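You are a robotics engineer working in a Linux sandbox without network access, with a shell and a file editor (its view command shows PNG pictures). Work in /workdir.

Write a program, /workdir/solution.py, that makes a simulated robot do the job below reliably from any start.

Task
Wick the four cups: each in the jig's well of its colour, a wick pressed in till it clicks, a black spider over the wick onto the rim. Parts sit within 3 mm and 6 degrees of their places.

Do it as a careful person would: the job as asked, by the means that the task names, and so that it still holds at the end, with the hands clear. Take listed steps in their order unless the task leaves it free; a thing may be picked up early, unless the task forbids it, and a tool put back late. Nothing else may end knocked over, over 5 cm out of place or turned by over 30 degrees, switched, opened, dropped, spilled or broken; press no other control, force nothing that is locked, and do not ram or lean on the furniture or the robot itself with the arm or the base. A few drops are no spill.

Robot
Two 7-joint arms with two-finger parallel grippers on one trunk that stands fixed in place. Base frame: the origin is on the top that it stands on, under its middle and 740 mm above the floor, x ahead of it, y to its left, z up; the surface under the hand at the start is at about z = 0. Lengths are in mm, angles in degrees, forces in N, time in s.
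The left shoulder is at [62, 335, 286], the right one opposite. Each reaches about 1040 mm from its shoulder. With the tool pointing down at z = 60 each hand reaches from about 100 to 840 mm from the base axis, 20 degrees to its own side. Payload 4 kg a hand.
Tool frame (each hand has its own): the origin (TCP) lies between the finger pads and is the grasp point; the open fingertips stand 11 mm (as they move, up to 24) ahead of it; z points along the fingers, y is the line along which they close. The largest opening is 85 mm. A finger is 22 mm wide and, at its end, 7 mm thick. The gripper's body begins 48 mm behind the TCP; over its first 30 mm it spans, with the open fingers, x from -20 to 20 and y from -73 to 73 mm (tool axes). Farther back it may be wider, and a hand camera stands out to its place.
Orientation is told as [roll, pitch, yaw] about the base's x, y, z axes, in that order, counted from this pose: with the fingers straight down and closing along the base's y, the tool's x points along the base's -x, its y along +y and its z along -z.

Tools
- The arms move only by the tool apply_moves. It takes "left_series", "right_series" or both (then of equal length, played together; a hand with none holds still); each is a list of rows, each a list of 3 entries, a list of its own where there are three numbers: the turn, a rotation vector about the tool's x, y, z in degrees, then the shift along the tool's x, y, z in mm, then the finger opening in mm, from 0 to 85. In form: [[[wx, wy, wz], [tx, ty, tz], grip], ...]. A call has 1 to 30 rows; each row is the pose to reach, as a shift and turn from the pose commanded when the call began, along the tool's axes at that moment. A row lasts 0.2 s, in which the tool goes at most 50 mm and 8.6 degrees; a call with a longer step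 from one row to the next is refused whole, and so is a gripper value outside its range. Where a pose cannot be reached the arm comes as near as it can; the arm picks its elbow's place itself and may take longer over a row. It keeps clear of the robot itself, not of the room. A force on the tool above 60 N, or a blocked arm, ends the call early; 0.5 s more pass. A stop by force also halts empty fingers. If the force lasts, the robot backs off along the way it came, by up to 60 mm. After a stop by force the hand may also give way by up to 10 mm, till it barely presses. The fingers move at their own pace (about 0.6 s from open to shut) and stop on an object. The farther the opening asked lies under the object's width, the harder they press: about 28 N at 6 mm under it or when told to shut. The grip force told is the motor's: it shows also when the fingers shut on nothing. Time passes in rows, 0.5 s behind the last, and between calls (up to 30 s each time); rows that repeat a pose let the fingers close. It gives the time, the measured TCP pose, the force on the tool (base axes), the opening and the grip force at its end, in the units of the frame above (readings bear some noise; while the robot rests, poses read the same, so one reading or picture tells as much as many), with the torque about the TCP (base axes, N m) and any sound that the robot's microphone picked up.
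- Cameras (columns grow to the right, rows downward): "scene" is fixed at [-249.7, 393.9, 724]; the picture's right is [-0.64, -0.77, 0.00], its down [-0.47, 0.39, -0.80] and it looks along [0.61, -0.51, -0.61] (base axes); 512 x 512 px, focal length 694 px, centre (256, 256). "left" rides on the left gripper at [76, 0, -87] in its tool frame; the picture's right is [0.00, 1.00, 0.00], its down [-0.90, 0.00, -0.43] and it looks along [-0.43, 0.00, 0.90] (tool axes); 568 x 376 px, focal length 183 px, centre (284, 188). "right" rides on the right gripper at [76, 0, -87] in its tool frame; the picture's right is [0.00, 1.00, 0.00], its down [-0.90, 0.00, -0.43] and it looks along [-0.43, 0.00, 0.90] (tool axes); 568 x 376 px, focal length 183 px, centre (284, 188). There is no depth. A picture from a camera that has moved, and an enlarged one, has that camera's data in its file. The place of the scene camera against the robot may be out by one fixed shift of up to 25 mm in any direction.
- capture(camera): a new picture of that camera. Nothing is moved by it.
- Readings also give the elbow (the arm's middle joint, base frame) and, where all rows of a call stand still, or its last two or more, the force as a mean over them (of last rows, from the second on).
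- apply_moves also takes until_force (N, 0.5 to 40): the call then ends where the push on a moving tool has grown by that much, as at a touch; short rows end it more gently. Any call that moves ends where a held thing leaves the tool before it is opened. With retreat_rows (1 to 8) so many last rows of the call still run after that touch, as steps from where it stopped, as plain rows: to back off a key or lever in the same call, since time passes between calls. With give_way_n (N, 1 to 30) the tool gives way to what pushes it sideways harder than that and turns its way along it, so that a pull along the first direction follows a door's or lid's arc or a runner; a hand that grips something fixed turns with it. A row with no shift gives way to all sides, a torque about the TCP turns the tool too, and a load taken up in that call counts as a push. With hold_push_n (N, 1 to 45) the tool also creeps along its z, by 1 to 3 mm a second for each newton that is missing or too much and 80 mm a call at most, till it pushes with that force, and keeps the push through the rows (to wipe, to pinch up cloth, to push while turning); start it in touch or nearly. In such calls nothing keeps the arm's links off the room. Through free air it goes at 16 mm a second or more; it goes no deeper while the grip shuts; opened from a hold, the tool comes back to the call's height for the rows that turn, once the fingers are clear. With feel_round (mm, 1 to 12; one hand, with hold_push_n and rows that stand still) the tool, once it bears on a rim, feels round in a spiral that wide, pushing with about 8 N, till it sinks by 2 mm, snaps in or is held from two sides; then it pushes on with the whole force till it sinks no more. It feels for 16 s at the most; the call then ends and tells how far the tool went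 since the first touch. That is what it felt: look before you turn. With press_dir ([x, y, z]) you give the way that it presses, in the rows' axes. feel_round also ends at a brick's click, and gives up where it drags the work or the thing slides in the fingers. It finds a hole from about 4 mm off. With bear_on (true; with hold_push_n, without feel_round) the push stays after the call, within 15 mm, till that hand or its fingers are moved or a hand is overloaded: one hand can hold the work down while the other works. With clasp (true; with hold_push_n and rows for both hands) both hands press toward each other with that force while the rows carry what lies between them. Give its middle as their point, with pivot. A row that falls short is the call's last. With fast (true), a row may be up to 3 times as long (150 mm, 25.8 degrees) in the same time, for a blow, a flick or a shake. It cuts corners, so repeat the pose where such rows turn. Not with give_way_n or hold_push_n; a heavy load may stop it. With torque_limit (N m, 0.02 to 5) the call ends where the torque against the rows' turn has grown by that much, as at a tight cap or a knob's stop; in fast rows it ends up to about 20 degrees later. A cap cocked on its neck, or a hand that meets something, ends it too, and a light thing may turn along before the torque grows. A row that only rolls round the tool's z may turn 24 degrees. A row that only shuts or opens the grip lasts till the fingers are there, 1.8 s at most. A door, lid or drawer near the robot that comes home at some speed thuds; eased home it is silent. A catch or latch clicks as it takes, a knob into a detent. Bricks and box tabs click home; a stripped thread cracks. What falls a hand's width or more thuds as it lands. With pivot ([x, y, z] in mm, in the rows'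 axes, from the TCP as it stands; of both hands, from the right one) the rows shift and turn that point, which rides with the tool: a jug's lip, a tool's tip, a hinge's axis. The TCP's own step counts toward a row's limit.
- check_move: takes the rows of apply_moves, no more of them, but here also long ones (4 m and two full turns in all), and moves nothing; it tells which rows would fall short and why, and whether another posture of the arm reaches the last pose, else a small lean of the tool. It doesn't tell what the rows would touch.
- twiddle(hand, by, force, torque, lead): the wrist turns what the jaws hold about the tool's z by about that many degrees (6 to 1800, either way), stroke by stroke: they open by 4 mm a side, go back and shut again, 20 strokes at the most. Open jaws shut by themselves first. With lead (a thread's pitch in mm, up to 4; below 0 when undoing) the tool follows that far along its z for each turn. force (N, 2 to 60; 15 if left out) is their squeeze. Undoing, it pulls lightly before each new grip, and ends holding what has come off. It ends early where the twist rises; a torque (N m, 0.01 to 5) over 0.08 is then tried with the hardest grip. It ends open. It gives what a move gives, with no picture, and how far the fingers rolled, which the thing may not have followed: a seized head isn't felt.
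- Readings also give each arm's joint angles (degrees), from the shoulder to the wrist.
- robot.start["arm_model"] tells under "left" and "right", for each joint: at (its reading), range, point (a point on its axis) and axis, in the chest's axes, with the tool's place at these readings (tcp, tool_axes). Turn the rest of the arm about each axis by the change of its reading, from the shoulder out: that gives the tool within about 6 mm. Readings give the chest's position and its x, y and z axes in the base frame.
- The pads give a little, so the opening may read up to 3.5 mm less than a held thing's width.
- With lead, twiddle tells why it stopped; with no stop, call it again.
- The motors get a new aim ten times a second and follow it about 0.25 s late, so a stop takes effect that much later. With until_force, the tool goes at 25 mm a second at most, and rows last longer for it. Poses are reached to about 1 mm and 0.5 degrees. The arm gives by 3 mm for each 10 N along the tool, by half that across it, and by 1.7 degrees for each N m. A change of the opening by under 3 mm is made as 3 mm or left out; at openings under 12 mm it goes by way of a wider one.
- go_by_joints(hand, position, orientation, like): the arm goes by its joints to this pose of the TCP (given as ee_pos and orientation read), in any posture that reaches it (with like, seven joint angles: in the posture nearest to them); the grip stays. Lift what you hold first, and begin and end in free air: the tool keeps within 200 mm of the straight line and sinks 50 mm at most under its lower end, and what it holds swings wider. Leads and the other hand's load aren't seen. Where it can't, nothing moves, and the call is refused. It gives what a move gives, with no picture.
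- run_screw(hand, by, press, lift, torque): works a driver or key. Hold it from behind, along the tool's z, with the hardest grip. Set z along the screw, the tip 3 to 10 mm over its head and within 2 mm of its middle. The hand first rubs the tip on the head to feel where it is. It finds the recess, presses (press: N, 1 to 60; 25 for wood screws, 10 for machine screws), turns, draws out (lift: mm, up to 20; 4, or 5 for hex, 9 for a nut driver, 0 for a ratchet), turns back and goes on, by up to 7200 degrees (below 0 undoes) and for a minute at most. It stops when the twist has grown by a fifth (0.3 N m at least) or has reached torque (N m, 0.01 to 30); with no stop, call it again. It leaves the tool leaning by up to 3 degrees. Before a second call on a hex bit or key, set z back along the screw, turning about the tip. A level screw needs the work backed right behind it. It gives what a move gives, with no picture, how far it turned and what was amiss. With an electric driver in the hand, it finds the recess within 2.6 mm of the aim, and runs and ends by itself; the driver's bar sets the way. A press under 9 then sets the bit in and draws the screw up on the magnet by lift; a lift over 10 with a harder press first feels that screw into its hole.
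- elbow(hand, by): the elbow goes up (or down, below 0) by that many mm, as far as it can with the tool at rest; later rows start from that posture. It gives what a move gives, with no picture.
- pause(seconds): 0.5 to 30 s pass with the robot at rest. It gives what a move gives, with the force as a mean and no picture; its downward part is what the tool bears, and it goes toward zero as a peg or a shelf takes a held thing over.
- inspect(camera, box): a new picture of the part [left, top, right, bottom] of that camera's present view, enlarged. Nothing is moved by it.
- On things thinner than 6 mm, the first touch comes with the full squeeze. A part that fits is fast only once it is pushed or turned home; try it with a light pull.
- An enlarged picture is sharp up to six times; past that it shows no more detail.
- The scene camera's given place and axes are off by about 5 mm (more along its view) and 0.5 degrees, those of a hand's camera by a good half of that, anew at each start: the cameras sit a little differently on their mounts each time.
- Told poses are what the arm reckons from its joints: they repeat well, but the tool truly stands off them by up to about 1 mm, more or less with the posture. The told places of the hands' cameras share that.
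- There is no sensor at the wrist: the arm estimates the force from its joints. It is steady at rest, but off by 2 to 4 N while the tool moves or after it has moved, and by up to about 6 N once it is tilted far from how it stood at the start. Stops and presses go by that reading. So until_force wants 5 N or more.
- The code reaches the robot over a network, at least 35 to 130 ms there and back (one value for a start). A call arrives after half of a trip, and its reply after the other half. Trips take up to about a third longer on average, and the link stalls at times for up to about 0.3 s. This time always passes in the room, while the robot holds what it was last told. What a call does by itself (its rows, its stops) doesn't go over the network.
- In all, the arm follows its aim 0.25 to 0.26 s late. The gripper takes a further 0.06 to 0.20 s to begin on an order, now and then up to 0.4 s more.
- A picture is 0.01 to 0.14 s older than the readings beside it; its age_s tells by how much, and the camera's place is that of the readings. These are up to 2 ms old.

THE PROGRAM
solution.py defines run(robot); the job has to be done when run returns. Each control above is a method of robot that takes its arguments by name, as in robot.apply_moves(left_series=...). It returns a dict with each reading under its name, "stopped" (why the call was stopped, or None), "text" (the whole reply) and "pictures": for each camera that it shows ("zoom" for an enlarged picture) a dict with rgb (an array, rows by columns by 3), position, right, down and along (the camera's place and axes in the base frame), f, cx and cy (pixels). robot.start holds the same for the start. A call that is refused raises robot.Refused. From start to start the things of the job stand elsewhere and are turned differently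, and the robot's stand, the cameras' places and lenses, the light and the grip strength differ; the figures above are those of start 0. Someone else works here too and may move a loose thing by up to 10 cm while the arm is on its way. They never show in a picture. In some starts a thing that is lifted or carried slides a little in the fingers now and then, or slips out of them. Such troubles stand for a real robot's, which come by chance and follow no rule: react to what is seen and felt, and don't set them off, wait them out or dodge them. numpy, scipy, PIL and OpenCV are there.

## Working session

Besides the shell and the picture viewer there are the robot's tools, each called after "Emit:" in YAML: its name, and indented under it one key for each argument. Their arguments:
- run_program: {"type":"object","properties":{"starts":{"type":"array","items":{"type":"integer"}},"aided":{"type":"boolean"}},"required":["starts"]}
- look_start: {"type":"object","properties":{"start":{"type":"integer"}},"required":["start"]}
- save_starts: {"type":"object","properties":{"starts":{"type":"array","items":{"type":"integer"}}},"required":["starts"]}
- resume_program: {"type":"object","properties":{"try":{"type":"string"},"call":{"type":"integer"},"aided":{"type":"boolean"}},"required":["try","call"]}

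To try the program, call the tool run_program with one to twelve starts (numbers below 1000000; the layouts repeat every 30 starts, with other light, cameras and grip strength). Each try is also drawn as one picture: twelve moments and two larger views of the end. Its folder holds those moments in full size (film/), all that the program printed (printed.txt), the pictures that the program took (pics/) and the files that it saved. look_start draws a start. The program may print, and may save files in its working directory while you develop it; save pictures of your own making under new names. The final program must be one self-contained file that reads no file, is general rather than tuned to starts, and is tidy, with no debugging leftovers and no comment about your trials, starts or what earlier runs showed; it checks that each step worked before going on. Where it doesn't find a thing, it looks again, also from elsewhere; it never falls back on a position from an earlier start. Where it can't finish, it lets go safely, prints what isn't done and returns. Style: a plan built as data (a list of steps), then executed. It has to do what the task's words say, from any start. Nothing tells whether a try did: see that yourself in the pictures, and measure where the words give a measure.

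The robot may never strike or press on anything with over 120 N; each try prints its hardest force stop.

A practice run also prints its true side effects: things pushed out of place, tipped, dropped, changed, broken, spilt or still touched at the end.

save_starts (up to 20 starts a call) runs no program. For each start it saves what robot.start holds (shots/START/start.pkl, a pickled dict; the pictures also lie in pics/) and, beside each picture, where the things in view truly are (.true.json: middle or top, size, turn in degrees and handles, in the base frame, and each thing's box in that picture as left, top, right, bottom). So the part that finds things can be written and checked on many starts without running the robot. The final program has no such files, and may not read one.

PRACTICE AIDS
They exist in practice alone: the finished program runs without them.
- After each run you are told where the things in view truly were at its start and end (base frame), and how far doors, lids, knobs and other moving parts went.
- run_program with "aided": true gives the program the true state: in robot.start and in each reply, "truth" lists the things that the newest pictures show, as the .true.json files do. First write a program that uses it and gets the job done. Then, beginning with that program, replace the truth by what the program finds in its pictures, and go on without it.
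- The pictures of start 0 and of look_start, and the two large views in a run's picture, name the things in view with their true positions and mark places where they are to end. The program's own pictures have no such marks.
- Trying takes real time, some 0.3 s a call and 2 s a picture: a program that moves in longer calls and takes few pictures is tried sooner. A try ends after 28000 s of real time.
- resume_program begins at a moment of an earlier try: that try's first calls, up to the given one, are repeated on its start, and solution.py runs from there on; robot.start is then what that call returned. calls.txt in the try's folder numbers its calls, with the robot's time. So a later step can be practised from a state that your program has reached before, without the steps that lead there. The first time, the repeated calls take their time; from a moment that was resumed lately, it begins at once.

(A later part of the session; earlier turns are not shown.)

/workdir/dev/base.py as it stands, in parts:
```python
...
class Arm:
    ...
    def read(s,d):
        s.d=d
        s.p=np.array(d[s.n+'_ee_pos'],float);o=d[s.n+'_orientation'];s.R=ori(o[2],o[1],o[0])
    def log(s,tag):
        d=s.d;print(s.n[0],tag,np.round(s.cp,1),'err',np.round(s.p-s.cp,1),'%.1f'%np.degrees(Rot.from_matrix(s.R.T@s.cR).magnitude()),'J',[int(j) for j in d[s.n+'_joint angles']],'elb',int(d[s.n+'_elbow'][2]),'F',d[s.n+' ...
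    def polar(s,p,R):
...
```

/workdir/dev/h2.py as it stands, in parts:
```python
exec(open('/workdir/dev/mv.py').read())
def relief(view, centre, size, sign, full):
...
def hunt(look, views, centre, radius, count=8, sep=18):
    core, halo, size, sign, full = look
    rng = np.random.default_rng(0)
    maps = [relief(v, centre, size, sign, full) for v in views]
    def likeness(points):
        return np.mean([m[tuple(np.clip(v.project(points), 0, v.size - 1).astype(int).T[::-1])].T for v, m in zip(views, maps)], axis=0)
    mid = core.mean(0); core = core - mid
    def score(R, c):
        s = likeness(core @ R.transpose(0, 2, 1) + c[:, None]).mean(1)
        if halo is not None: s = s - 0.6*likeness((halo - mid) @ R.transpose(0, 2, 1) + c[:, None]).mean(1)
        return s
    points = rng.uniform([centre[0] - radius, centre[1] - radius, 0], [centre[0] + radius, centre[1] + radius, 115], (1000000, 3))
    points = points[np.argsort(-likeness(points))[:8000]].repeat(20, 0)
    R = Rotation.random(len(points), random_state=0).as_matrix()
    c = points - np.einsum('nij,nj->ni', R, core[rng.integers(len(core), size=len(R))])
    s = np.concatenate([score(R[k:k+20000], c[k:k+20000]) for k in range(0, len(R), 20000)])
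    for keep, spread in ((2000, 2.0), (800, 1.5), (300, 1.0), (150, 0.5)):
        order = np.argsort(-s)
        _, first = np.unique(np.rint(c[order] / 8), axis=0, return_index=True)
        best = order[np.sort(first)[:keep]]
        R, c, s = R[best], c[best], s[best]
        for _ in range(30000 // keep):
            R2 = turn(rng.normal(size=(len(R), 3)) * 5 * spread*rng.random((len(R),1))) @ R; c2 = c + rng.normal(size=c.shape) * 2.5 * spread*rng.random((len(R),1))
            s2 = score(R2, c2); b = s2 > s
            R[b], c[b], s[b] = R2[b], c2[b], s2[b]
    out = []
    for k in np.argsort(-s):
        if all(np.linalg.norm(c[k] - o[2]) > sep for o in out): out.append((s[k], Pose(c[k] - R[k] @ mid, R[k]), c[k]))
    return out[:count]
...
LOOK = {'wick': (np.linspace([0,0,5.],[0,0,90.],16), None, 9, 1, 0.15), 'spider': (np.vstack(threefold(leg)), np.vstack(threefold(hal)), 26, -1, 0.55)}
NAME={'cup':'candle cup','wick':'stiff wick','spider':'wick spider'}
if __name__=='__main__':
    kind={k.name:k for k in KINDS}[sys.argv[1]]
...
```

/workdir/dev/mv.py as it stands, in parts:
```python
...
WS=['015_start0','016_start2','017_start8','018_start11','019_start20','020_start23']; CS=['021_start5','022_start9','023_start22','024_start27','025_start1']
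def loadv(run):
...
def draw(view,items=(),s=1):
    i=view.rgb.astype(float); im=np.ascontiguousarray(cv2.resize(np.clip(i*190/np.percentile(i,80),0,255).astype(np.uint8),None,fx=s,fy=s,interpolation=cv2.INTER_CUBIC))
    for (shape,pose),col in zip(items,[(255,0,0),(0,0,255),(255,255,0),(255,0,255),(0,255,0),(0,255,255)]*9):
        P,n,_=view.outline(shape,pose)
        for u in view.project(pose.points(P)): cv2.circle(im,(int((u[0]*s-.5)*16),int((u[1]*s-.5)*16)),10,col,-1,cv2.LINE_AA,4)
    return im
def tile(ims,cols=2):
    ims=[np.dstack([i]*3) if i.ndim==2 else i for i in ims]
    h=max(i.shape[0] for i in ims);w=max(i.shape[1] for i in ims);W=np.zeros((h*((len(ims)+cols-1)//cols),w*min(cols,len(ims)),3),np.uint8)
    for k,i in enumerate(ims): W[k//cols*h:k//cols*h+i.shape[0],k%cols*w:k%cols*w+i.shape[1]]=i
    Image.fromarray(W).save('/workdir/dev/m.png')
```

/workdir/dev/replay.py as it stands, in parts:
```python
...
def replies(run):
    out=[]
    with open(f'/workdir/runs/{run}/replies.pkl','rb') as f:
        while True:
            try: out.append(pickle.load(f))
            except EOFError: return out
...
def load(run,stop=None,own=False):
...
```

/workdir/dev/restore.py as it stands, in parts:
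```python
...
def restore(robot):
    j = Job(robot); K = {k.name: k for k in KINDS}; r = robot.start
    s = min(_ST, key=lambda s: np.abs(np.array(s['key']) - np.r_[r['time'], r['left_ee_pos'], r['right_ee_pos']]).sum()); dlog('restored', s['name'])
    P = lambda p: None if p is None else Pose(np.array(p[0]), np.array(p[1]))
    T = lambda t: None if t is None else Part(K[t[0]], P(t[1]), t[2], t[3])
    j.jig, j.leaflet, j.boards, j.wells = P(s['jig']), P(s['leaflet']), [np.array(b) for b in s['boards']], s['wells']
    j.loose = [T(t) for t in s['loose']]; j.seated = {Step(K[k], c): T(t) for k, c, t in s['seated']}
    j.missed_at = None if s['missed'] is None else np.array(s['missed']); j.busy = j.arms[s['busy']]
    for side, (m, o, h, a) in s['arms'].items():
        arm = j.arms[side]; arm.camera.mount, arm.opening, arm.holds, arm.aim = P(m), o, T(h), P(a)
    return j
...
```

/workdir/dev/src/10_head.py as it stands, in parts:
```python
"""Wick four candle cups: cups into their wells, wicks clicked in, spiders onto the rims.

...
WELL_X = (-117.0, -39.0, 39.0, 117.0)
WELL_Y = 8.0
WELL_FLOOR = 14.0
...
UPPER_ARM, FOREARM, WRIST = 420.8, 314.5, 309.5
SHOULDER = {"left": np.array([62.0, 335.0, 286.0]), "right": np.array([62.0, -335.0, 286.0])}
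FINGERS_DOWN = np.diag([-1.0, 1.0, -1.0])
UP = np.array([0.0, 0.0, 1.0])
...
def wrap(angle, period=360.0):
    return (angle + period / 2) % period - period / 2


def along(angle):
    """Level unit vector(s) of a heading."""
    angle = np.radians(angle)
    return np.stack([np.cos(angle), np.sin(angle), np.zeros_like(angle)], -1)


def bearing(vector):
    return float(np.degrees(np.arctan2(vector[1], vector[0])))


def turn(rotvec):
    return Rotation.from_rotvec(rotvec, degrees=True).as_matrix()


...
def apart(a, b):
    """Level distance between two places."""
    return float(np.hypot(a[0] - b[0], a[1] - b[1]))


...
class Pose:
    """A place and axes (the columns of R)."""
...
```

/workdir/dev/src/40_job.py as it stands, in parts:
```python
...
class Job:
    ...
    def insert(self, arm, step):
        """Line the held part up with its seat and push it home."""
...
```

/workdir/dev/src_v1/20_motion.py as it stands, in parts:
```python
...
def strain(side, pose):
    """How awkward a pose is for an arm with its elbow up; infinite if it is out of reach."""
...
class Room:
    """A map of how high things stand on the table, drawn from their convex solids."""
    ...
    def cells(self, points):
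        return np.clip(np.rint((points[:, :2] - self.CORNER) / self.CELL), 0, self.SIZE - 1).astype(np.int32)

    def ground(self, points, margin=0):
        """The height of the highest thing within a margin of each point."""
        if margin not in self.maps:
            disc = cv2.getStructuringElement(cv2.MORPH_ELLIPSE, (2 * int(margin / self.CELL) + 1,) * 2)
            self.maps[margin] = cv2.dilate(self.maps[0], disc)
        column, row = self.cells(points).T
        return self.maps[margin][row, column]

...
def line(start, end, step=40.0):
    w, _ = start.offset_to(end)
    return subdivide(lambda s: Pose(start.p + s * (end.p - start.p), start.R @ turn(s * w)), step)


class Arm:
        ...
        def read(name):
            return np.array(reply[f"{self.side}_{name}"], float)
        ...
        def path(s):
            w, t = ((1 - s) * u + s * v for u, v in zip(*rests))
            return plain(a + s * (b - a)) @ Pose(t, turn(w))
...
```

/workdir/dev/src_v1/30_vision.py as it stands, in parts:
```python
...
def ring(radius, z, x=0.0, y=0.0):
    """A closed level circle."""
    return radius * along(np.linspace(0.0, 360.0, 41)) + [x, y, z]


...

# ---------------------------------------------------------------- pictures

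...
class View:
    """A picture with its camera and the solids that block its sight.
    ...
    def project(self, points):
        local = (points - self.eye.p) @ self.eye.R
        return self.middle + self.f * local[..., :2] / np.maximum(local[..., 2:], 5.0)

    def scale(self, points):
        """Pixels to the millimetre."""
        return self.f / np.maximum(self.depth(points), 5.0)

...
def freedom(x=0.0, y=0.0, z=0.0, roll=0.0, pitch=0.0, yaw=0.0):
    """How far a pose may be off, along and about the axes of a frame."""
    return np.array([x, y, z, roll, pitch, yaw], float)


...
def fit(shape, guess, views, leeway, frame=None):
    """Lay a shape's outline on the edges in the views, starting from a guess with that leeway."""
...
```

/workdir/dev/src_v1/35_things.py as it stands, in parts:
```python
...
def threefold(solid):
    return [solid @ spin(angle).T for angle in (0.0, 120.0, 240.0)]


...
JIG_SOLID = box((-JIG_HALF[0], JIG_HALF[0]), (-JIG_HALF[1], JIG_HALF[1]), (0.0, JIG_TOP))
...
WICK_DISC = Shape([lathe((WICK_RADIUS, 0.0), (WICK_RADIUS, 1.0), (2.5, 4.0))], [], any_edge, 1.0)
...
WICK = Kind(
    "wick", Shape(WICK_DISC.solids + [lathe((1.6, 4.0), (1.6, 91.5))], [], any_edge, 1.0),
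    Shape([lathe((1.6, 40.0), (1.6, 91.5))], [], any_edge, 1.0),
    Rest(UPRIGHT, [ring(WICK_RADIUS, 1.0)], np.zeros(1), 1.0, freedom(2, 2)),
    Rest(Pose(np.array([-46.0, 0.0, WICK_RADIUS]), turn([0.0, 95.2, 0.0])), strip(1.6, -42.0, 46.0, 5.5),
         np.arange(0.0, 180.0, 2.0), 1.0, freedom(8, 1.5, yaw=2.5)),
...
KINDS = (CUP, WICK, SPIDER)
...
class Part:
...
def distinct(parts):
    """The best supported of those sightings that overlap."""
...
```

View /workdir/dev/m.png

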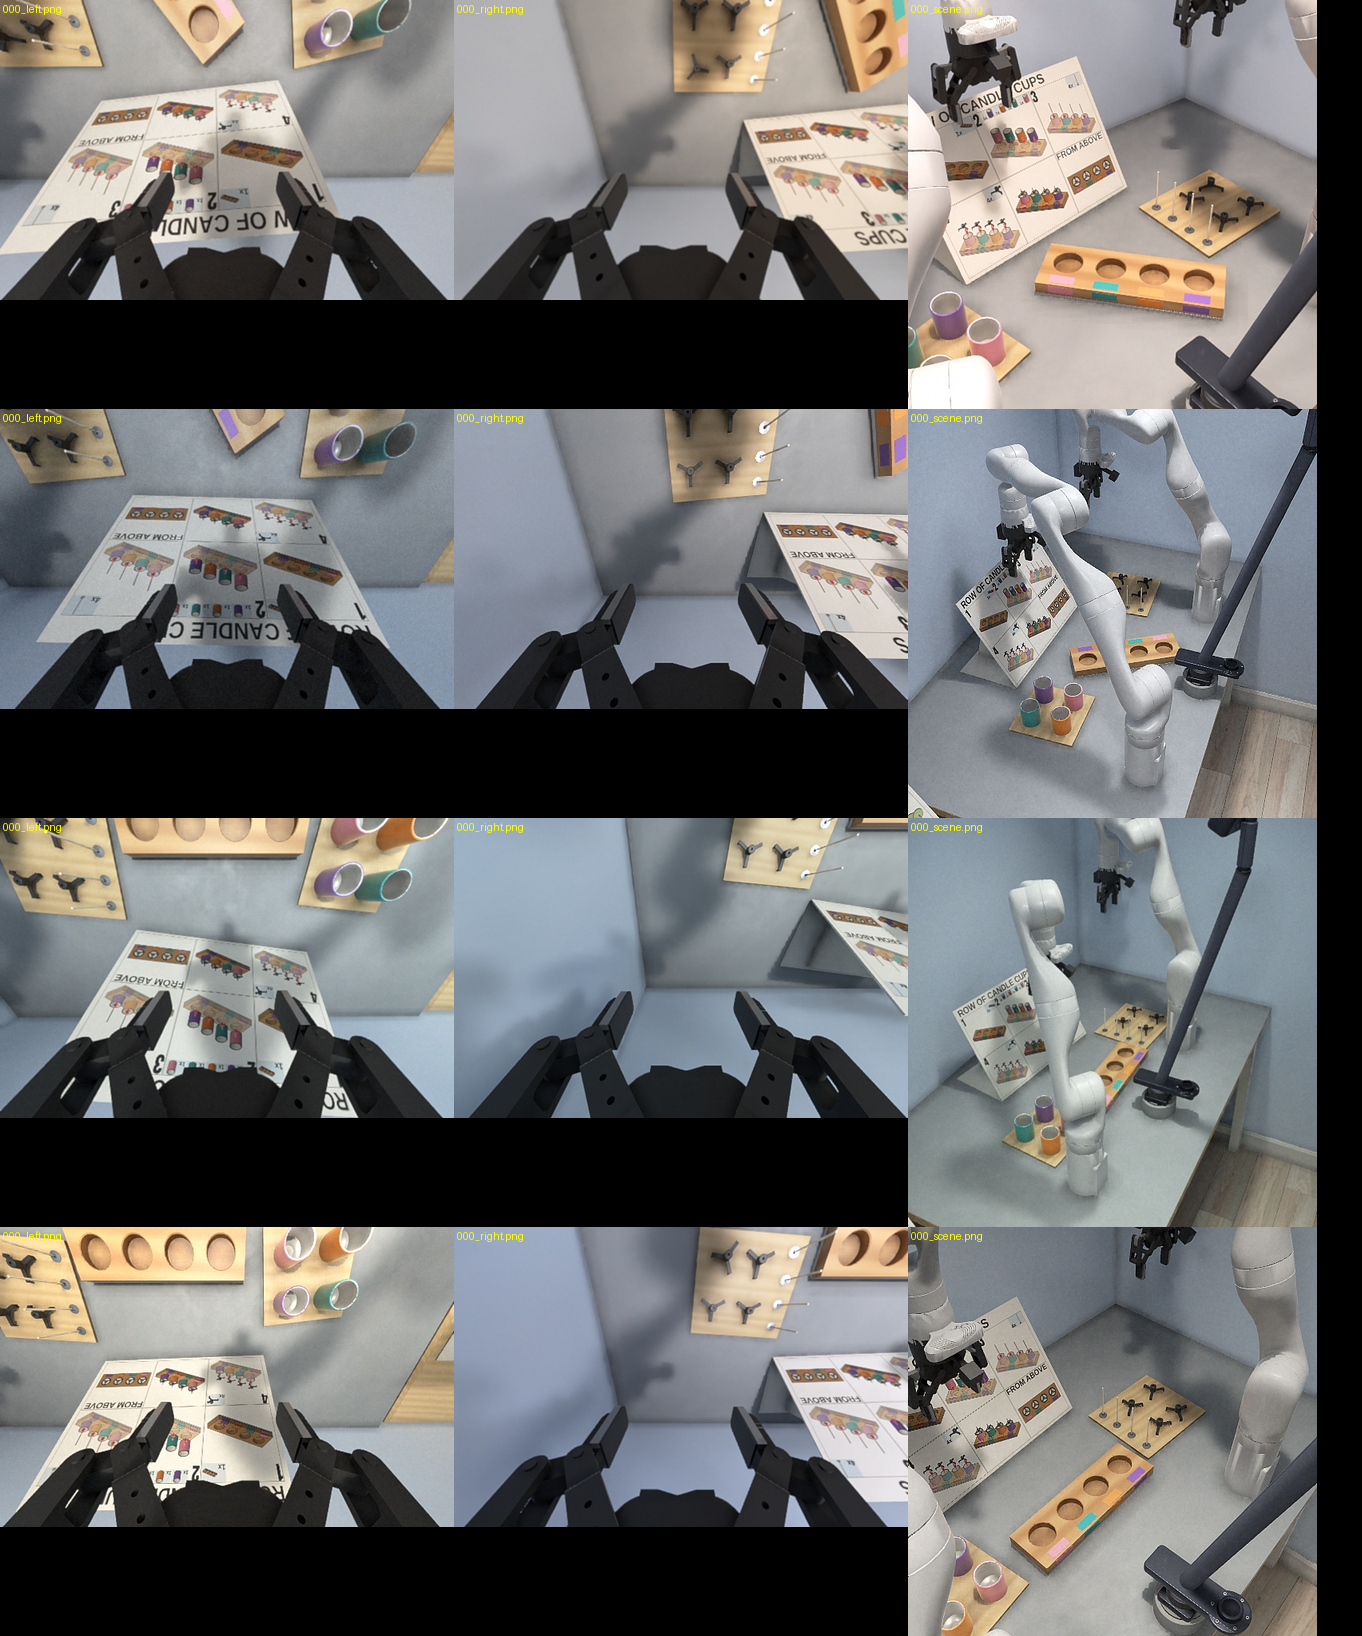

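```bash
cd /workdir; cat > /tmp/a.py <<'EOF'
exec(open('/workdir/dev/mv.py').read())
ims=[]
for s in range(30):
    st=pickle.load(open(f'/workdir/shots/{s}/start.pkl','rb')); p=st['pictures']['right']
    v=View(p,Pose(np.zeros(3)))
    y,x=np.meshgrid(np.arange(-250,-850,-2.5),np.arange(850,350,-2.5))
    px=v.project(np.stack([x,y,0*x],-1)); rgb=p['rgb'].astype(np.float32)
    im=np.clip(v.read(px,rgb)*190/np.percentile(rgb,80),0,255).astype(np.uint8).copy()
    for Y in (-600,-700): cv2.line(im,(int((-250-Y)/2.5),0),(int((-250-Y)/2.5),199),(255,0,0))
    for X in (600,700): cv2.line(im,(0,int((850-X)/2.5)),(239,int((850-X)/2.5)),(255,0,0))
    cv2.putText(im,str(s),(4,190),0,.6,(0,0,0),2); ims.append(im)
tile(ims,6)
EOF
python3 /tmp/a.py
```

```text
(no output)
```

View /workdir/dev/m.png

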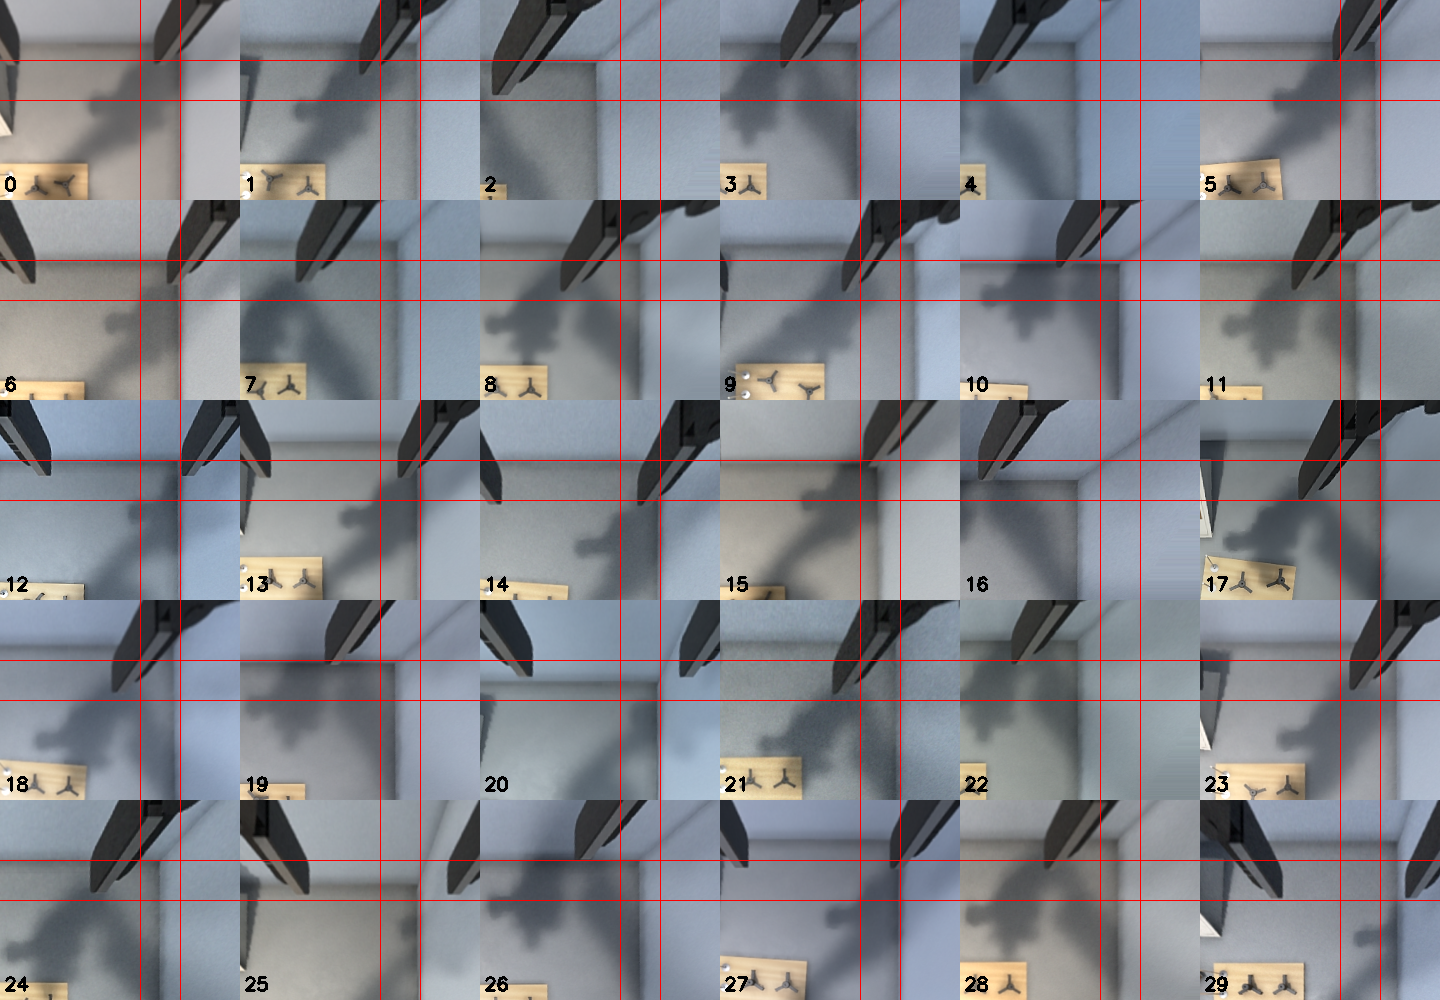

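```bash
cd /workdir; cat > /tmp/a.py <<'EOF'
import sys;sys.path.insert(0,'/workdir/dev')
from replay import replies
import glob,os
exec(open('/workdir/dev/mv.py').read())
def info(side,rep):
    R=Rotation.from_euler('xyz',rep[side+'_orientation'],degrees=True).as_matrix()@FINGERS_DOWN; pose=Pose(np.array(rep[side+'_ee_pos']),R)
    span=pose.p-WRIST*R[:,2]-SHOULDER[side]
    heading=bearing(R[:,1])+90; tilt=np.degrees(np.arctan2(-R[2,0],-R[2,2]))
    aside=np.cross(along(bearing(span)),np.array(rep[side+'_elbow'])-SHOULDER[side])[2]
    return [np.hypot(*span[:2]),np.linalg.norm(span),wrap(heading-bearing(span)),tilt,aside,rep[side+'_elbow'][1]*np.sign(SHOULDER[side][1]),rep[side+'_joint angles'][3],rep[side+'_joint angles'][5],rep[side+'_joint angles'][4],min(strain(side,pose),999)]
print('radius reach relhead tilt aside elbow_y j4 j6 j5 strain')
for d in sorted(glob.glob('/workdir/runs/012_*')):
    A=np.array([info(s,x[3]) for x in replies(os.path.basename(d))[12:] if 'left_ee_pos' in x[3] for s in SHOULDER])
    print(os.path.basename(d)[4:].ljust(9),' '.join(f'{a:4.0f}/{b:<4.0f}' for a,b in zip(A.min(0),A.max(0))))
EOF
python3 /tmp/a.py
```

```text
radius reach relhead tilt aside elbow_y j4 j6 j5 strain
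start101   151/569   269/590   -69/70     -8/16   -125/102    74/399    75/140    21/78     -8/34      0/2   
start104   158/532   267/557   -70/70     -8/16    -96/96     70/412    83/141    21/79    -34/20      0/3   
start105   167/663   283/679   -70/77    -44/39    -52/76      1/431    48/138    21/82    -68/15      0/5   
start106   100/584   270/605   -71/74     -8/29   -155/256    27/467    71/140    21/88    -25/43      0/2   
start108   200/505   268/538   -70/70     -8/8    -107/116    76/421    88/141    22/78    -35/24      0/2   
start109   159/553   272/584   -70/70     -8/16   -134/118    39/447    77/140    21/78    -37/23      0/2   
start111   208/541   278/565   -70/70     -8/9     -48/89     93/364    81/139    22/78    -21/19      0/2   
start17    207/532   275/558  -105/73     -8/16    -91/135    63/402    84/140    24/79    -58/26      0/4   
start20    101/569   272/582   -71/71     -8/28    -87/82     34/445    77/140    23/88    -21/21      0/2   
start26    138/540   270/564   -69/69     -8/20   -125/123    70/438    82/139    21/79    -27/30      0/2   
start29    185/638   276/658   -70/70     -8/8    -132/61     27/498    55/138    22/78    -21/36      0/2   
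start3     197/581   275/610   -70/70     -8/8    -128/210    66/381    70/139    21/78    -19/39      0/2   
```

```bash
cd /workdir; cat >> dev/mv.py <<'EOF'
WS2=['026_start0','029_start11']; CS2=['032_start5','033_start22','034_start27','035_start9']
def scene(run):
    import os
    s=run.split('_start')[1]
    f=glob.glob(f'/workdir/runs/01[34]_start{s}/state*.pkl')[0]; st=pickle.load(open(f,'rb'))
    jig=Pose(np.array(st['jig'][0]),np.array(st['jig'][1])); K={k.name:k for k in KINDS}
    seated=[Part(K[t[0]],Pose(np.array(t[1][0]),np.array(t[1][1])),t[2]) for _,_,t in st['seated']]
    return jig,[np.array(b) for b in st['boards']],seated
EOF
cat > dev/h3.py <<'EOF'
exec(open('/workdir/dev/mv.py').read())
def relief(view, scale, size, sign):
    disc = cv2.getStructuringElement(cv2.MORPH_ELLIPSE, (2 * int(size * scale / 2) + 1,) * 2)
    return cv2.morphologyEx(sign * view.colour[..., 0], cv2.MORPH_TOPHAT, disc)
def bright_line(view, scale): return relief(view, scale, 9.0, 1.0) / 0.15
def any_line(view, scale): return np.maximum(relief(view, scale, 9.0, 1.0) / 0.15, relief(view, scale, 9.0, -1.0) / 0.4)
def dark_bar(view, scale): return relief(view, scale, 26.0, -1.0) / 0.55
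def rim_like(view, scale):
    hue = cv2.morphologyEx(view.colour[..., 1:], cv2.MORPH_GRADIENT, np.ones((3,3),np.uint8))
    return np.maximum(bright_line(view, scale), np.linalg.norm(hue, axis=-1) / 0.12)
def hunt(look, views, centre, radius, ground, count=10, sep=14):
    core, halo, likeness = look
    rng = np.random.default_rng(0)
    maps = [np.where(v.open > 0, np.minimum(likeness(v, v.scale(centre)), 1.0), 0.3).astype(np.float32) for v in views]
    for m in maps: m[[0, -1]] = m[:, [0, -1]] = 0.3
    maps = [cv2.GaussianBlur(m, (0, 0), 0.8) for m in maps]
    def like(points):
        return np.mean([m[tuple(np.clip(v.project(points), 0, v.size - 1).astype(int).T[::-1])].T for v, m in zip(views, maps)], axis=0)
    mid = core.mean(0); core = core - mid
    def score(R, c):
        P = core @ R.transpose(0, 2, 1) + c[:, None]
        s = like(P).mean(1) - 0.05 * np.maximum(0, ground(P.reshape(-1, 3)).reshape(P.shape[:2]) - P[..., 2] - 2).max(1)
        if halo is not None: s = s - 0.6*like((halo - mid) @ R.transpose(0, 2, 1) + c[:, None]).mean(1)
        return s
    points = rng.uniform([centre[0] - radius, centre[1] - radius, 0], [centre[0] + radius, centre[1] + radius, 115], (1000000, 3))
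    points = points[np.argsort(-like(points))[:8000]].repeat(20, 0)
    R = Rotation.random(len(points), random_state=0).as_matrix()
    c = points - np.einsum('nij,nj->ni', R, core[rng.integers(len(core), size=len(R))])
    s = np.concatenate([score(R[k:k+20000], c[k:k+20000]) for k in range(0, len(R), 20000)])
    for keep, spread in ((2000, 2.0), (800, 1.5), (300, 1.0), (150, 0.5)):
        order = np.argsort(-s)
        _, first = np.unique(np.rint(np.c_[c / 10, R[:, 2, 2] * 2][order]), axis=0, return_index=True)
        best = order[np.sort(first)[:keep]]
        R, c, s = R[best], c[best], s[best]
        for _ in range(30000 // keep):
            R2 = turn(rng.normal(size=(len(R), 3)) * 5 * spread*rng.random((len(R),1))) @ R; c2 = c + rng.normal(size=c.shape) * 2.5 * spread*rng.random((len(R),1))
            s2 = score(R2, c2); b = s2 > s
            R[b], c[b], s[b] = R2[b], c2[b], s2[b]
    out = []
    for k in np.argsort(-s):
        if all(np.linalg.norm(c[k] - o[2]) > sep for o in out): out.append((s[k], Pose(c[k] - R[k] @ mid, R[k]), c[k]))
    return out[:count]
leg=np.array([[12,0,8.5],[18,0,8.5],[24,0,8.5],[28.5,0,7],[29,0,2.],[4,0,21.],[4,0,12.]])
hal=np.array([[18,8,8.5],[18,-8,8.5],[27,8,8.5],[27,-8,8.5],[14,0,19.],[36,0,8.]])
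LOOK = {'wick': (np.linspace([0,0,5.],[0,0,90.],16), None, bright_line), 'spider': (np.vstack(threefold(leg)), np.vstack(threefold(hal)), dark_bar),
        'cup': (np.vstack([ring(25,60)[:-1:2], ring(25.5,0)[:-1:4]]), None, rim_like)}
NAME={'cup':'candle cup','wick':'stiff wick','spider':'wick spider'}
if __name__=='__main__':
    kind={k.name:k for k in KINDS}[sys.argv[1]]
    ims=[]
    for run in sys.argv[2:]:
        run=[r for r in WS+CS+WS2+CS2 if r.startswith(run)][0]
        res,truth=loadv(run); jig,boards,seated=scene(run)
        room=Room(boards+[jig.points(JIG_SOLID)])
        for x in WELL_X: cv2.fillConvexPoly(room.maps[0], cv2.convexHull(room.cells(jig.points(ring(32,0,x,WELL_Y)))), WELL_FLOOR)
        T=[np.array(t['centre']) for t in truth if t['name']==NAME[kind.name]]
        print(run,[t.tolist() for t in T])
        for centre,views in res:
            t0=time.time();out=hunt(LOOK[kind.name],views,centre,150,room.ground); found=[]
            for s,pose,c in out:
                flips=[pose]+([pose@Pose(UP*kind.height,turn([180.,0,0]))] if not kind.period else [])
                fits=[]
                for g in flips:
                    fr=Pose(Part(kind,g).middle,g.R)
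                    si=fit(kind.shape,g,views,freedom(3,3,6,6,6,8 if kind.period else 0),fr)
                    extra=fit(WICK_DISC,si.pose,views,freedom(.3,.3)).support if kind is WICK else 0
                    fits.append((si.support+extra,si,extra))
                _,si,extra=max(fits,key=lambda f:f[0]); part=Part(kind,si.pose,support=si.support); part.s=s; part.extra=extra; found.append(part)
            found=distinct(found)
            print(' ',centre,len(views),round(time.time()-t0,1),'s |',' | '.join(f'{p.s:.2f} {p.support:.2f} {p.extra:.2f} L{p.pose.lean:.0f} d{min(np.linalg.norm(p.middle-t) for t in T):.0f}' for p in found[:6]), '| in range',sum(apart(t,centre)<150 for t in T))
            if centre is res[0][0]: ims+=[draw(v,[(kind.shape,p.pose) for p in found[:4]]) for v in views[:3]]
    tile(ims,3)
EOF
python3 dev/h3.py cup 032 033 034 035 021 022 023 024 025 > /tmp/c.txt & python3 dev/h3.py spider 026 029 015 016 017 018 019 020;  wait; cat /tmp/c.txt; python3 dev/h3.py wick 026 029 015 016 017 018 019 020
```

```text
026_start0 [[375.0, -234.0, 15.0], [319.0, -205.0, 12.0], [314.0, -284.0, 20.0], [353.0, -268.0, 23.0]]
  [ 320.1 -211.9   20. ] 4 4.9 s | 0.65 0.57 0.00 L1 d6 | 0.67 0.57 0.00 L5 d6 | 0.62 0.45 0.00 L9 d7 | 0.58 0.37 0.00 L8 d6 | 0.49 0.21 0.00 L8 d71 | 0.48 0.21 0.00 L5 d51 | in range 4
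  [300.1 -91.9  20. ] 4 4.7 s | 0.50 0.55 0.00 L6 d7 | 0.64 0.54 0.00 L180 d7 | 0.47 0.42 0.00 L127 d7 | 0.61 0.41 0.00 L10 d8 | 0.44 0.18 0.00 L55 d62 | in range 1
029_start11 [[254.0, -257.0, 20.0], [303.0, -289.0, 20.0], [222.0, -151.0, 12.0], [358.0, -289.0, 20.0]]
  [ 288.2 -137.    20. ] 4 4.9 s | 0.79 0.70 0.00 L1 d5 | 0.68 0.63 0.00 L1 d6 | 0.49 0.33 0.00 L152 d7 | 0.59 0.32 0.00 L20 d5 | in range 2
  [268.2 -17.   20. ] 4 4.5 s | 0.61 0.57 0.00 L179 d5 | 0.39 0.21 0.00 L88 d40 | in range 1
015_start0 [[375.0, -234.0, 15.0], [319.0, -205.0, 12.0], [314.0, -284.0, 20.0], [353.0, -268.0, 23.0]]
  [ 320.1 -211.9   20. ] 3 3.9 s | 0.66 0.60 0.00 L1 d6 | 0.59 0.57 0.00 L6 d6 | 0.54 0.36 0.00 L7 d9 | 0.50 0.23 0.00 L12 d81 | 0.54 0.20 0.00 L15 d76 | in range 4
  [ 300.1 -101.9   20. ] 3 4.2 s | 0.56 0.63 0.00 L6 d7 | 0.61 0.48 0.00 L10 d8 | 0.63 0.42 0.00 L7 d11 | 0.46 0.22 0.00 L18 d93 | 0.44 0.18 0.00 L118 d81 | in range 1
016_start2 [[214.0, 144.0, 79.0], [309.0, -147.0, 20.0], [182.0, 148.0, 47.0], [380.0, 96.0, 79.0]]
  [294.7   0.4  20. ] 3 4.5 s | 0.57 0.74 0.00 L1 d8 | 0.39 0.51 0.00 L1 d6 | 0.42 0.30 0.00 L171 d40 | 0.41 0.20 0.00 L131 d137 | 0.40 0.20 0.00 L132 d109 | in range 2
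  [274.7 110.4  20. ] 3 4.9 s | 0.46 0.37 0.00 L16 d6 | 0.55 0.27 0.00 L37 d13 | 0.51 0.24 0.00 L145 d31 | in range 3
017_start8 [[351.0, -59.0, 19.0], [389.0, -149.0, 19.0], [292.0, 34.0, 81.0], [324.0, -204.0, 20.0]]
  [ 315.8 -128.4   20. ] 3 3.9 s | 0.73 0.75 0.00 L125 d8 | 0.71 0.67 0.00 L179 d5 | 0.60 0.62 0.00 L44 d7 | in range 3
  [295.8 -18.4  20. ] 3 4.6 s | 0.66 0.35 0.00 L139 d10 | 0.50 0.27 0.00 L30 d12 | 0.53 0.23 0.00 L163 d57 | in range 2
018_start11 [[254.0, -257.0, 20.0], [303.0, -289.0, 20.0], [222.0, -151.0, 12.0], [358.0, -289.0, 20.0]]
  [ 288.2 -137.    20. ] 3 3.8 s | 0.81 0.76 0.00 L0 d5 | 0.63 0.76 0.00 L1 d6 | 0.73 0.75 0.00 L0 d5 | 0.61 0.35 0.00 L21 d8 | in range 2
  [268.2 -27.   20. ] 3 3.6 s | 0.64 0.63 0.00 L179 d6 | 0.40 0.28 0.00 L39 d45 | in range 1
019_start20 [[199.0, -326.0, 20.0], [261.0, -207.0, 12.0], [180.0, -4.0, 79.0], [285.0, -328.0, 20.0]]
  [ 216.8 -176.7   20. ] 3 3.8 s | 0.77 0.74 0.00 L1 d8 | 0.69 0.74 0.00 L1 d7 | 0.53 0.58 0.00 L1 d7 | 0.45 0.24 0.00 L17 d65 | in range 1
  [196.8 -66.7  20. ] 3 3.4 s | 0.48 0.48 0.00 L171 d12 | 0.56 0.40 0.00 L164 d9 | 0.42 0.24 0.00 L13 d54 | 0.40 0.23 0.00 L145 d33 | in range 1
020_start23 [[387.0, -156.0, 12.0], [319.0, -181.0, 44.0], [382.0, -128.0, 12.0], [366.0, -363.0, 20.0]]
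  [ 338.2 -235.9   20. ] 3 3.9 s | 0.77 0.61 0.00 L2 d5 | 0.50 0.43 0.00 L1 d5 | 0.49 0.35 0.00 L88 d6 | 0.49 0.26 0.00 L31 d32 | in range 4
  [ 318.2 -125.9   20. ] 3 3.8 s | 0.47 0.53 0.00 L0 d6 | 0.50 0.35 0.00 L160 d12 | 0.46 0.26 0.00 L24 d37 | 0.46 0.25 0.00 L24 d42 | in range 3
032_start5 [[301.0, 96.0, 26.0], [358.0, 119.0, 30.0], [245.0, 175.0, 35.0], [402.0, 89.0, 30.0]]
  [276.6  94.3  20. ] 4 4.8 s | 0.87 0.56 0.00 L166 d1 | 0.69 0.53 0.00 L178 d1 | 0.65 0.49 0.00 L0 d2 | 0.67 0.38 0.00 L170 d58 | 0.70 0.29 0.00 L171 d62 | 0.76 0.28 0.00 L172 d64 | in range 4
  [256.6 -25.7  20. ] 4 3.8 s | 0.58 0.55 0.00 L0 d2 | 0.68 0.46 0.00 L0 d1 | 0.63 0.40 0.00 L173 d59 | 0.59 0.28 0.00 L113 d48 | 0.58 0.22 0.00 L81 d70 | in range 1
033_start22 [[332.0, 202.0, 30.0], [411.0, 215.0, 30.0], [263.0, 178.0, 26.0], [357.0, 156.0, 30.0]]
  [333.4 173.4  20. ] 4 4.8 s | 0.78 0.60 0.00 L180 d1 | 0.84 0.59 0.00 L90 d0 | 0.80 0.58 0.00 L1 d1 | 0.80 0.53 0.00 L180 d2 | 0.75 0.35 0.00 L174 d59 | 0.75 0.34 0.00 L176 d58 | in range 4
  [313.4  53.4  20. ] 4 4.3 s | 0.81 0.63 0.00 L90 d1 | 0.78 0.56 0.00 L179 d1 | 0.73 0.53 0.00 L1 d1 | 0.72 0.48 0.00 L179 d1 | 0.76 0.35 0.00 L173 d59 | 0.69 0.33 0.00 L101 d52 | in range 3
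034_start27 [[288.0, 164.0, 38.0], [338.0, 126.0, 53.0], [363.0, -44.0, 26.0], [398.0, 137.0, 30.0]]
  [314.1  82.6  20. ] 4 5.4 s | 0.80 0.65 0.00 L112 d1 | 0.79 0.55 0.00 L179 d2 | 0.63 0.51 0.00 L0 d1 | 0.72 0.32 0.00 L176 d60 | 0.59 0.31 0.00 L174 d60 | 0.70 0.24 0.00 L118 d63 | in range 4
  [294.1 -37.4  20. ] 4 3.9 s | 0.68 0.72 0.00 L110 d2 | 0.71 0.65 0.00 L90 d2 | 0.59 0.44 0.00 L107 d61 | 0.58 0.24 0.00 L68 d8 | 0.56 0.23 0.00 L107 d114 | 0.57 0.22 0.00 L84 d70 | in range 1
035_start9 [[408.0, -20.0, 52.0], [398.0, 178.0, 38.0], [325.0, 144.0, 38.0], [352.0, 70.0, 30.0]]
  [330.9  86.7  20. ] 4 6.0 s | 0.77 0.56 0.00 L180 d1 | 0.87 0.52 0.00 L1 d2 | 0.65 0.51 0.00 L1 d1 | 0.68 0.29 0.00 L177 d58 | 0.72 0.29 0.00 L173 d61 | 0.73 0.28 0.00 L175 d61 | in range 4
  [310.9 -33.3  20. ] 4 4.2 s | 0.62 0.68 0.00 L153 d1 | 0.74 0.58 0.00 L1 d2 | 0.62 0.54 0.00 L1 d2 | 0.69 0.37 0.00 L171 d59 | 0.61 0.27 0.00 L101 d48 | in range 2
021_start5 [[301.0, 96.0, 26.0], [358.0, 119.0, 30.0], [245.0, 175.0, 35.0], [402.0, 89.0, 30.0]]
  [276.6  94.3  20. ] 3 3.2 s | 0.84 0.60 0.00 L13 d2 | 0.79 0.54 0.00 L1 d1 | 0.73 0.38 0.00 L168 d59 | 0.66 0.36 0.00 L160 d45 | 0.67 0.36 0.00 L112 d40 | 0.65 0.23 0.00 L75 d30 | in range 4
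  [256.6 -15.7  20. ] 3 4.0 s | 0.58 0.57 0.00 L179 d1 | 0.62 0.49 0.00 L175 d2 | 0.57 0.43 0.00 L174 d57 | 0.57 0.36 0.00 L164 d109 | 0.58 0.31 0.00 L163 d180 | 0.55 0.26 0.00 L121 d227 | in range 1
022_start9 [[408.0, -20.0, 52.0], [398.0, 178.0, 38.0], [325.0, 144.0, 38.0], [352.0, 70.0, 30.0]]
  [330.9  86.7  20. ] 3 3.9 s | 0.73 0.62 0.00 L180 d1 | 0.83 0.57 0.00 L2 d3 | 0.81 0.51 0.00 L1 d1 | 0.74 0.35 0.00 L170 d58 | 0.71 0.34 0.00 L175 d56 | 0.70 0.27 0.00 L175 d58 | in range 4
  [310.9 -23.3  20. ] 3 2.8 s | 0.62 0.57 0.00 L179 d1 | 0.62 0.56 0.00 L1 d4 | 0.56 0.49 0.00 L177 d62 | 0.56 0.40 0.00 L104 d228 | 0.57 0.35 0.00 L112 d53 | 0.59 0.33 0.00 L67 d84 | in range 2
023_start22 [[332.0, 202.0, 30.0], [411.0, 215.0, 30.0], [263.0, 178.0, 26.0], [357.0, 156.0, 30.0]]
  [333.4 173.4  20. ] 3 3.7 s | 0.88 0.62 0.00 L90 d1 | 0.75 0.55 0.00 L0 d1 | 0.76 0.50 0.00 L179 d1 | 0.77 0.34 0.00 L99 d53 | 0.77 0.33 0.00 L169 d61 | 0.74 0.24 0.00 L100 d39 | in range 4
  [313.4  63.4  20. ] 3 3.8 s | 0.83 0.61 0.00 L179 d0 | 0.85 0.60 0.00 L89 d1 | 0.74 0.55 0.00 L1 d0 | 0.80 0.38 0.00 L176 d62 | 0.72 0.37 0.00 L117 d56 | 0.74 0.27 0.00 L97 d37 | in range 3
024_start27 [[288.0, 164.0, 38.0], [338.0, 126.0, 53.0], [363.0, -44.0, 26.0], [398.0, 137.0, 30.0]]
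  [314.1  82.6  20. ] 3 3.4 s | 0.78 0.74 0.00 L111 d2 | 0.80 0.55 0.00 L0 d1 | 0.66 0.55 0.00 L180 d1 | 0.74 0.36 0.00 L115 d62 | 0.66 0.32 0.00 L177 d57 | 0.72 0.28 0.00 L171 d57 | in range 4
  [294.1 -27.4  20. ] 3 3.3 s | 0.61 0.76 0.00 L67 d2 | 0.74 0.54 0.00 L90 d1 | 0.61 0.33 0.00 L105 d58 | 0.59 0.30 0.00 L78 d34 | 0.59 0.23 0.00 L108 d67 | in range 1
025_start1 [[281.0, 95.0, 62.0], [325.0, 48.0, 62.0], [310.0, -21.0, 62.0], [387.0, 159.0, 38.0]]
  [316.   83.4  20. ] 3 3.5 s | 0.63 0.70 0.00 L180 d1 | 0.80 0.63 0.00 L180 d2 | 0.74 0.61 0.00 L180 d3 | 0.70 0.60 0.00 L180 d1 | 0.75 0.37 0.00 L174 d59 | 0.70 0.33 0.00 L173 d60 | in range 4
  [296.  -26.6  20. ] 3 3.4 s | 0.71 0.64 0.00 L179 d4 | 0.69 0.62 0.00 L180 d1 | 0.62 0.42 0.00 L78 d70 | 0.61 0.41 0.00 L78 d39 | 0.60 0.41 0.00 L79 d54 | 0.65 0.41 0.00 L171 d57 | in range 3
026_start0 [[352.0, -143.0, 46.0], [332.0, -145.0, 46.0], [243.0, -103.0, 64.0], [331.0, -136.0, 22.0]]
  [ 320.1 -211.9   20. ] 4 5.3 s | 0.96 0.74 0.55 L74 d2 | 0.80 0.55 0.15 L106 d24 | 0.82 0.55 0.27 L74 d25 | 0.71 0.46 0.51 L17 d11 | 0.64 0.45 0.26 L61 d15 | 0.61 0.35 0.20 L43 d23 | in range 4
  [300.1 -91.9  20. ] 4 3.8 s | 0.89 0.69 0.55 L73 d2 | 0.79 0.55 0.24 L74 d20 | 0.70 0.50 0.26 L30 d7 | 0.59 0.46 0.25 L73 d41 | 0.69 0.45 0.18 L73 d25 | 0.62 0.43 0.25 L122 d17 | in range 4
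029_start11 [[201.0, -124.0, 6.0], [208.0, 26.0, 64.0], [238.0, -85.0, 22.0], [320.0, -200.0, 10.0]]
  [ 288.2 -137.    20. ] 4 3.5 s | 0.68 0.78 0.55 L116 d1 | 0.91 0.76 0.52 L95 d2 | 0.92 0.73 0.37 L90 d2 | 0.63 0.53 0.17 L117 d24 | 0.74 0.52 0.13 L89 d26 | 0.61 0.46 0.18 L159 d35 | in range 3
  [268.2 -17.   20. ] 4 3.4 s | 0.83 0.75 0.62 L116 d1 | 0.91 0.74 0.60 L95 d2 | 0.83 0.69 0.46 L91 d1 | 0.73 0.58 0.19 L152 d24 | 0.77 0.52 0.24 L91 d18 | 0.69 0.48 0.27 L28 d12 | in range 3
015_start0 [[352.0, -143.0, 46.0], [332.0, -145.0, 46.0], [243.0, -103.0, 64.0], [331.0, -136.0, 22.0]]
  [ 320.1 -211.9   20. ] 3 2.7 s | 0.92 0.63 0.42 L74 d2 | 0.74 0.56 0.70 L3 d3 | 0.77 0.47 0.38 L73 d30 | 0.71 0.41 0.20 L12 d13 | 0.72 0.41 0.34 L27 d41 | 0.69 0.36 0.33 L172 d66 | in range 4
  [ 300.1 -101.9   20. ] 3 2.9 s | 0.88 0.70 0.56 L73 d2 | 0.69 0.57 0.26 L30 d3 | 0.81 0.55 0.30 L73 d23 | 0.68 0.39 0.22 L34 d48 | 0.70 0.38 0.20 L147 d33 | 0.76 0.38 0.19 L47 d69 | in range 4
016_start2 [[313.0, 8.0, 6.0], [258.0, -5.0, 6.0], [316.0, -6.0, 7.0], [371.0, 109.0, 66.0]]
  [294.7   0.4  20. ] 3 3.1 s | 0.96 0.81 0.58 L94 d2 | 0.99 0.74 0.41 L95 d6 | 0.85 0.54 0.13 L165 d43 | 0.80 0.48 0.24 L94 d22 | 0.80 0.35 0.17 L17 d66 | in range 4
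  [274.7 110.4  20. ] 3 2.5 s | 0.74 0.84 0.64 L95 d1 | 0.88 0.80 0.54 L95 d1 | 0.79 0.56 0.40 L38 d43 | 0.80 0.50 0.27 L135 d208 | 0.76 0.40 0.29 L146 d178 | 0.74 0.40 0.28 L30 d154 | in range 4
017_start8 [[246.0, 59.0, 37.0], [311.0, -27.0, 38.0], [356.0, -131.0, 6.0], [421.0, -161.0, 10.0]]
  [ 315.8 -128.4   20. ] 3 2.8 s | 0.97 0.80 0.66 L96 d1 | 0.89 0.79 0.51 L100 d0 | 0.82 0.79 0.44 L95 d0 | 0.82 0.63 0.25 L85 d19 | 0.72 0.44 0.26 L135 d19 | in range 3
  [295.8 -18.4  20. ] 3 2.5 s | 0.72 0.82 0.47 L99 d1 | 0.77 0.79 0.43 L95 d1 | 0.90 0.67 0.53 L95 d0 | 0.80 0.65 0.62 L94 d2 | 0.72 0.49 0.27 L95 d22 | 0.74 0.40 0.31 L14 d93 | in range 3
018_start11 [[201.0, -124.0, 6.0], [208.0, 26.0, 64.0], [238.0, -85.0, 22.0], [320.0, -200.0, 10.0]]
  [ 288.2 -137.    20. ] 3 2.7 s | 0.93 0.81 0.61 L89 d1 | 0.93 0.80 0.63 L116 d1 | 0.80 0.78 0.46 L85 d2 | 0.75 0.62 0.27 L90 d25 | 0.76 0.59 0.21 L91 d21 | 0.78 0.49 0.28 L43 d26 | in range 3
  [268.2 -27.   20. ] 3 2.7 s | 0.90 0.78 0.62 L95 d2 | 0.95 0.77 0.47 L117 d1 | 0.77 0.73 0.42 L92 d2 | 0.73 0.58 0.46 L27 d1 | 0.75 0.57 0.17 L117 d25 | 0.75 0.56 0.19 L117 d19 | in range 3
019_start20 [[217.0, -201.0, 78.0], [212.0, -50.0, 78.0], [264.0, -141.0, 6.0], [295.0, -135.0, 7.0]]
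  [ 216.8 -176.7   20. ] 3 2.6 s | 0.81 0.81 0.60 L97 d1 | 0.86 0.72 0.53 L95 d1 | 0.76 0.56 0.31 L34 d33 | 0.74 0.51 0.42 L176 d42 | 0.74 0.35 0.31 L31 d42 | 0.69 0.27 0.19 L147 d50 | in range 4
  [196.8 -66.7  20. ] 3 2.7 s | 0.99 0.82 0.55 L96 d1 | 0.98 0.81 0.60 L94 d1 | 0.86 0.69 0.16 L96 d21 | 0.81 0.63 0.38 L95 d19 | 0.74 0.39 0.32 L49 d34 | 0.75 0.38 0.31 L44 d52 | in range 4
020_start23 [[317.0, -132.0, 78.0], [411.0, -107.0, 6.0], [321.0, -151.0, 35.0], [328.0, -243.0, 46.0]]
  [ 338.2 -235.9   20. ] 3 2.6 s | 0.74 0.78 0.74 L0 d2 | 0.76 0.71 0.72 L0 d2 | 0.87 0.64 0.59 L86 d2 | 0.90 0.57 0.47 L98 d9 | 0.77 0.55 0.31 L89 d12 | 0.77 0.50 0.34 L18 d32 | in range 4
  [ 318.2 -125.9   20. ] 3 2.6 s | 0.78 0.70 0.40 L96 d7 | 0.74 0.68 0.72 L0 d2 | 0.89 0.66 0.60 L85 d1 | 0.70 0.52 0.43 L36 d26 | 0.68 0.49 0.35 L85 d28 | 0.72 0.49 0.35 L96 d18 | in range 4
```

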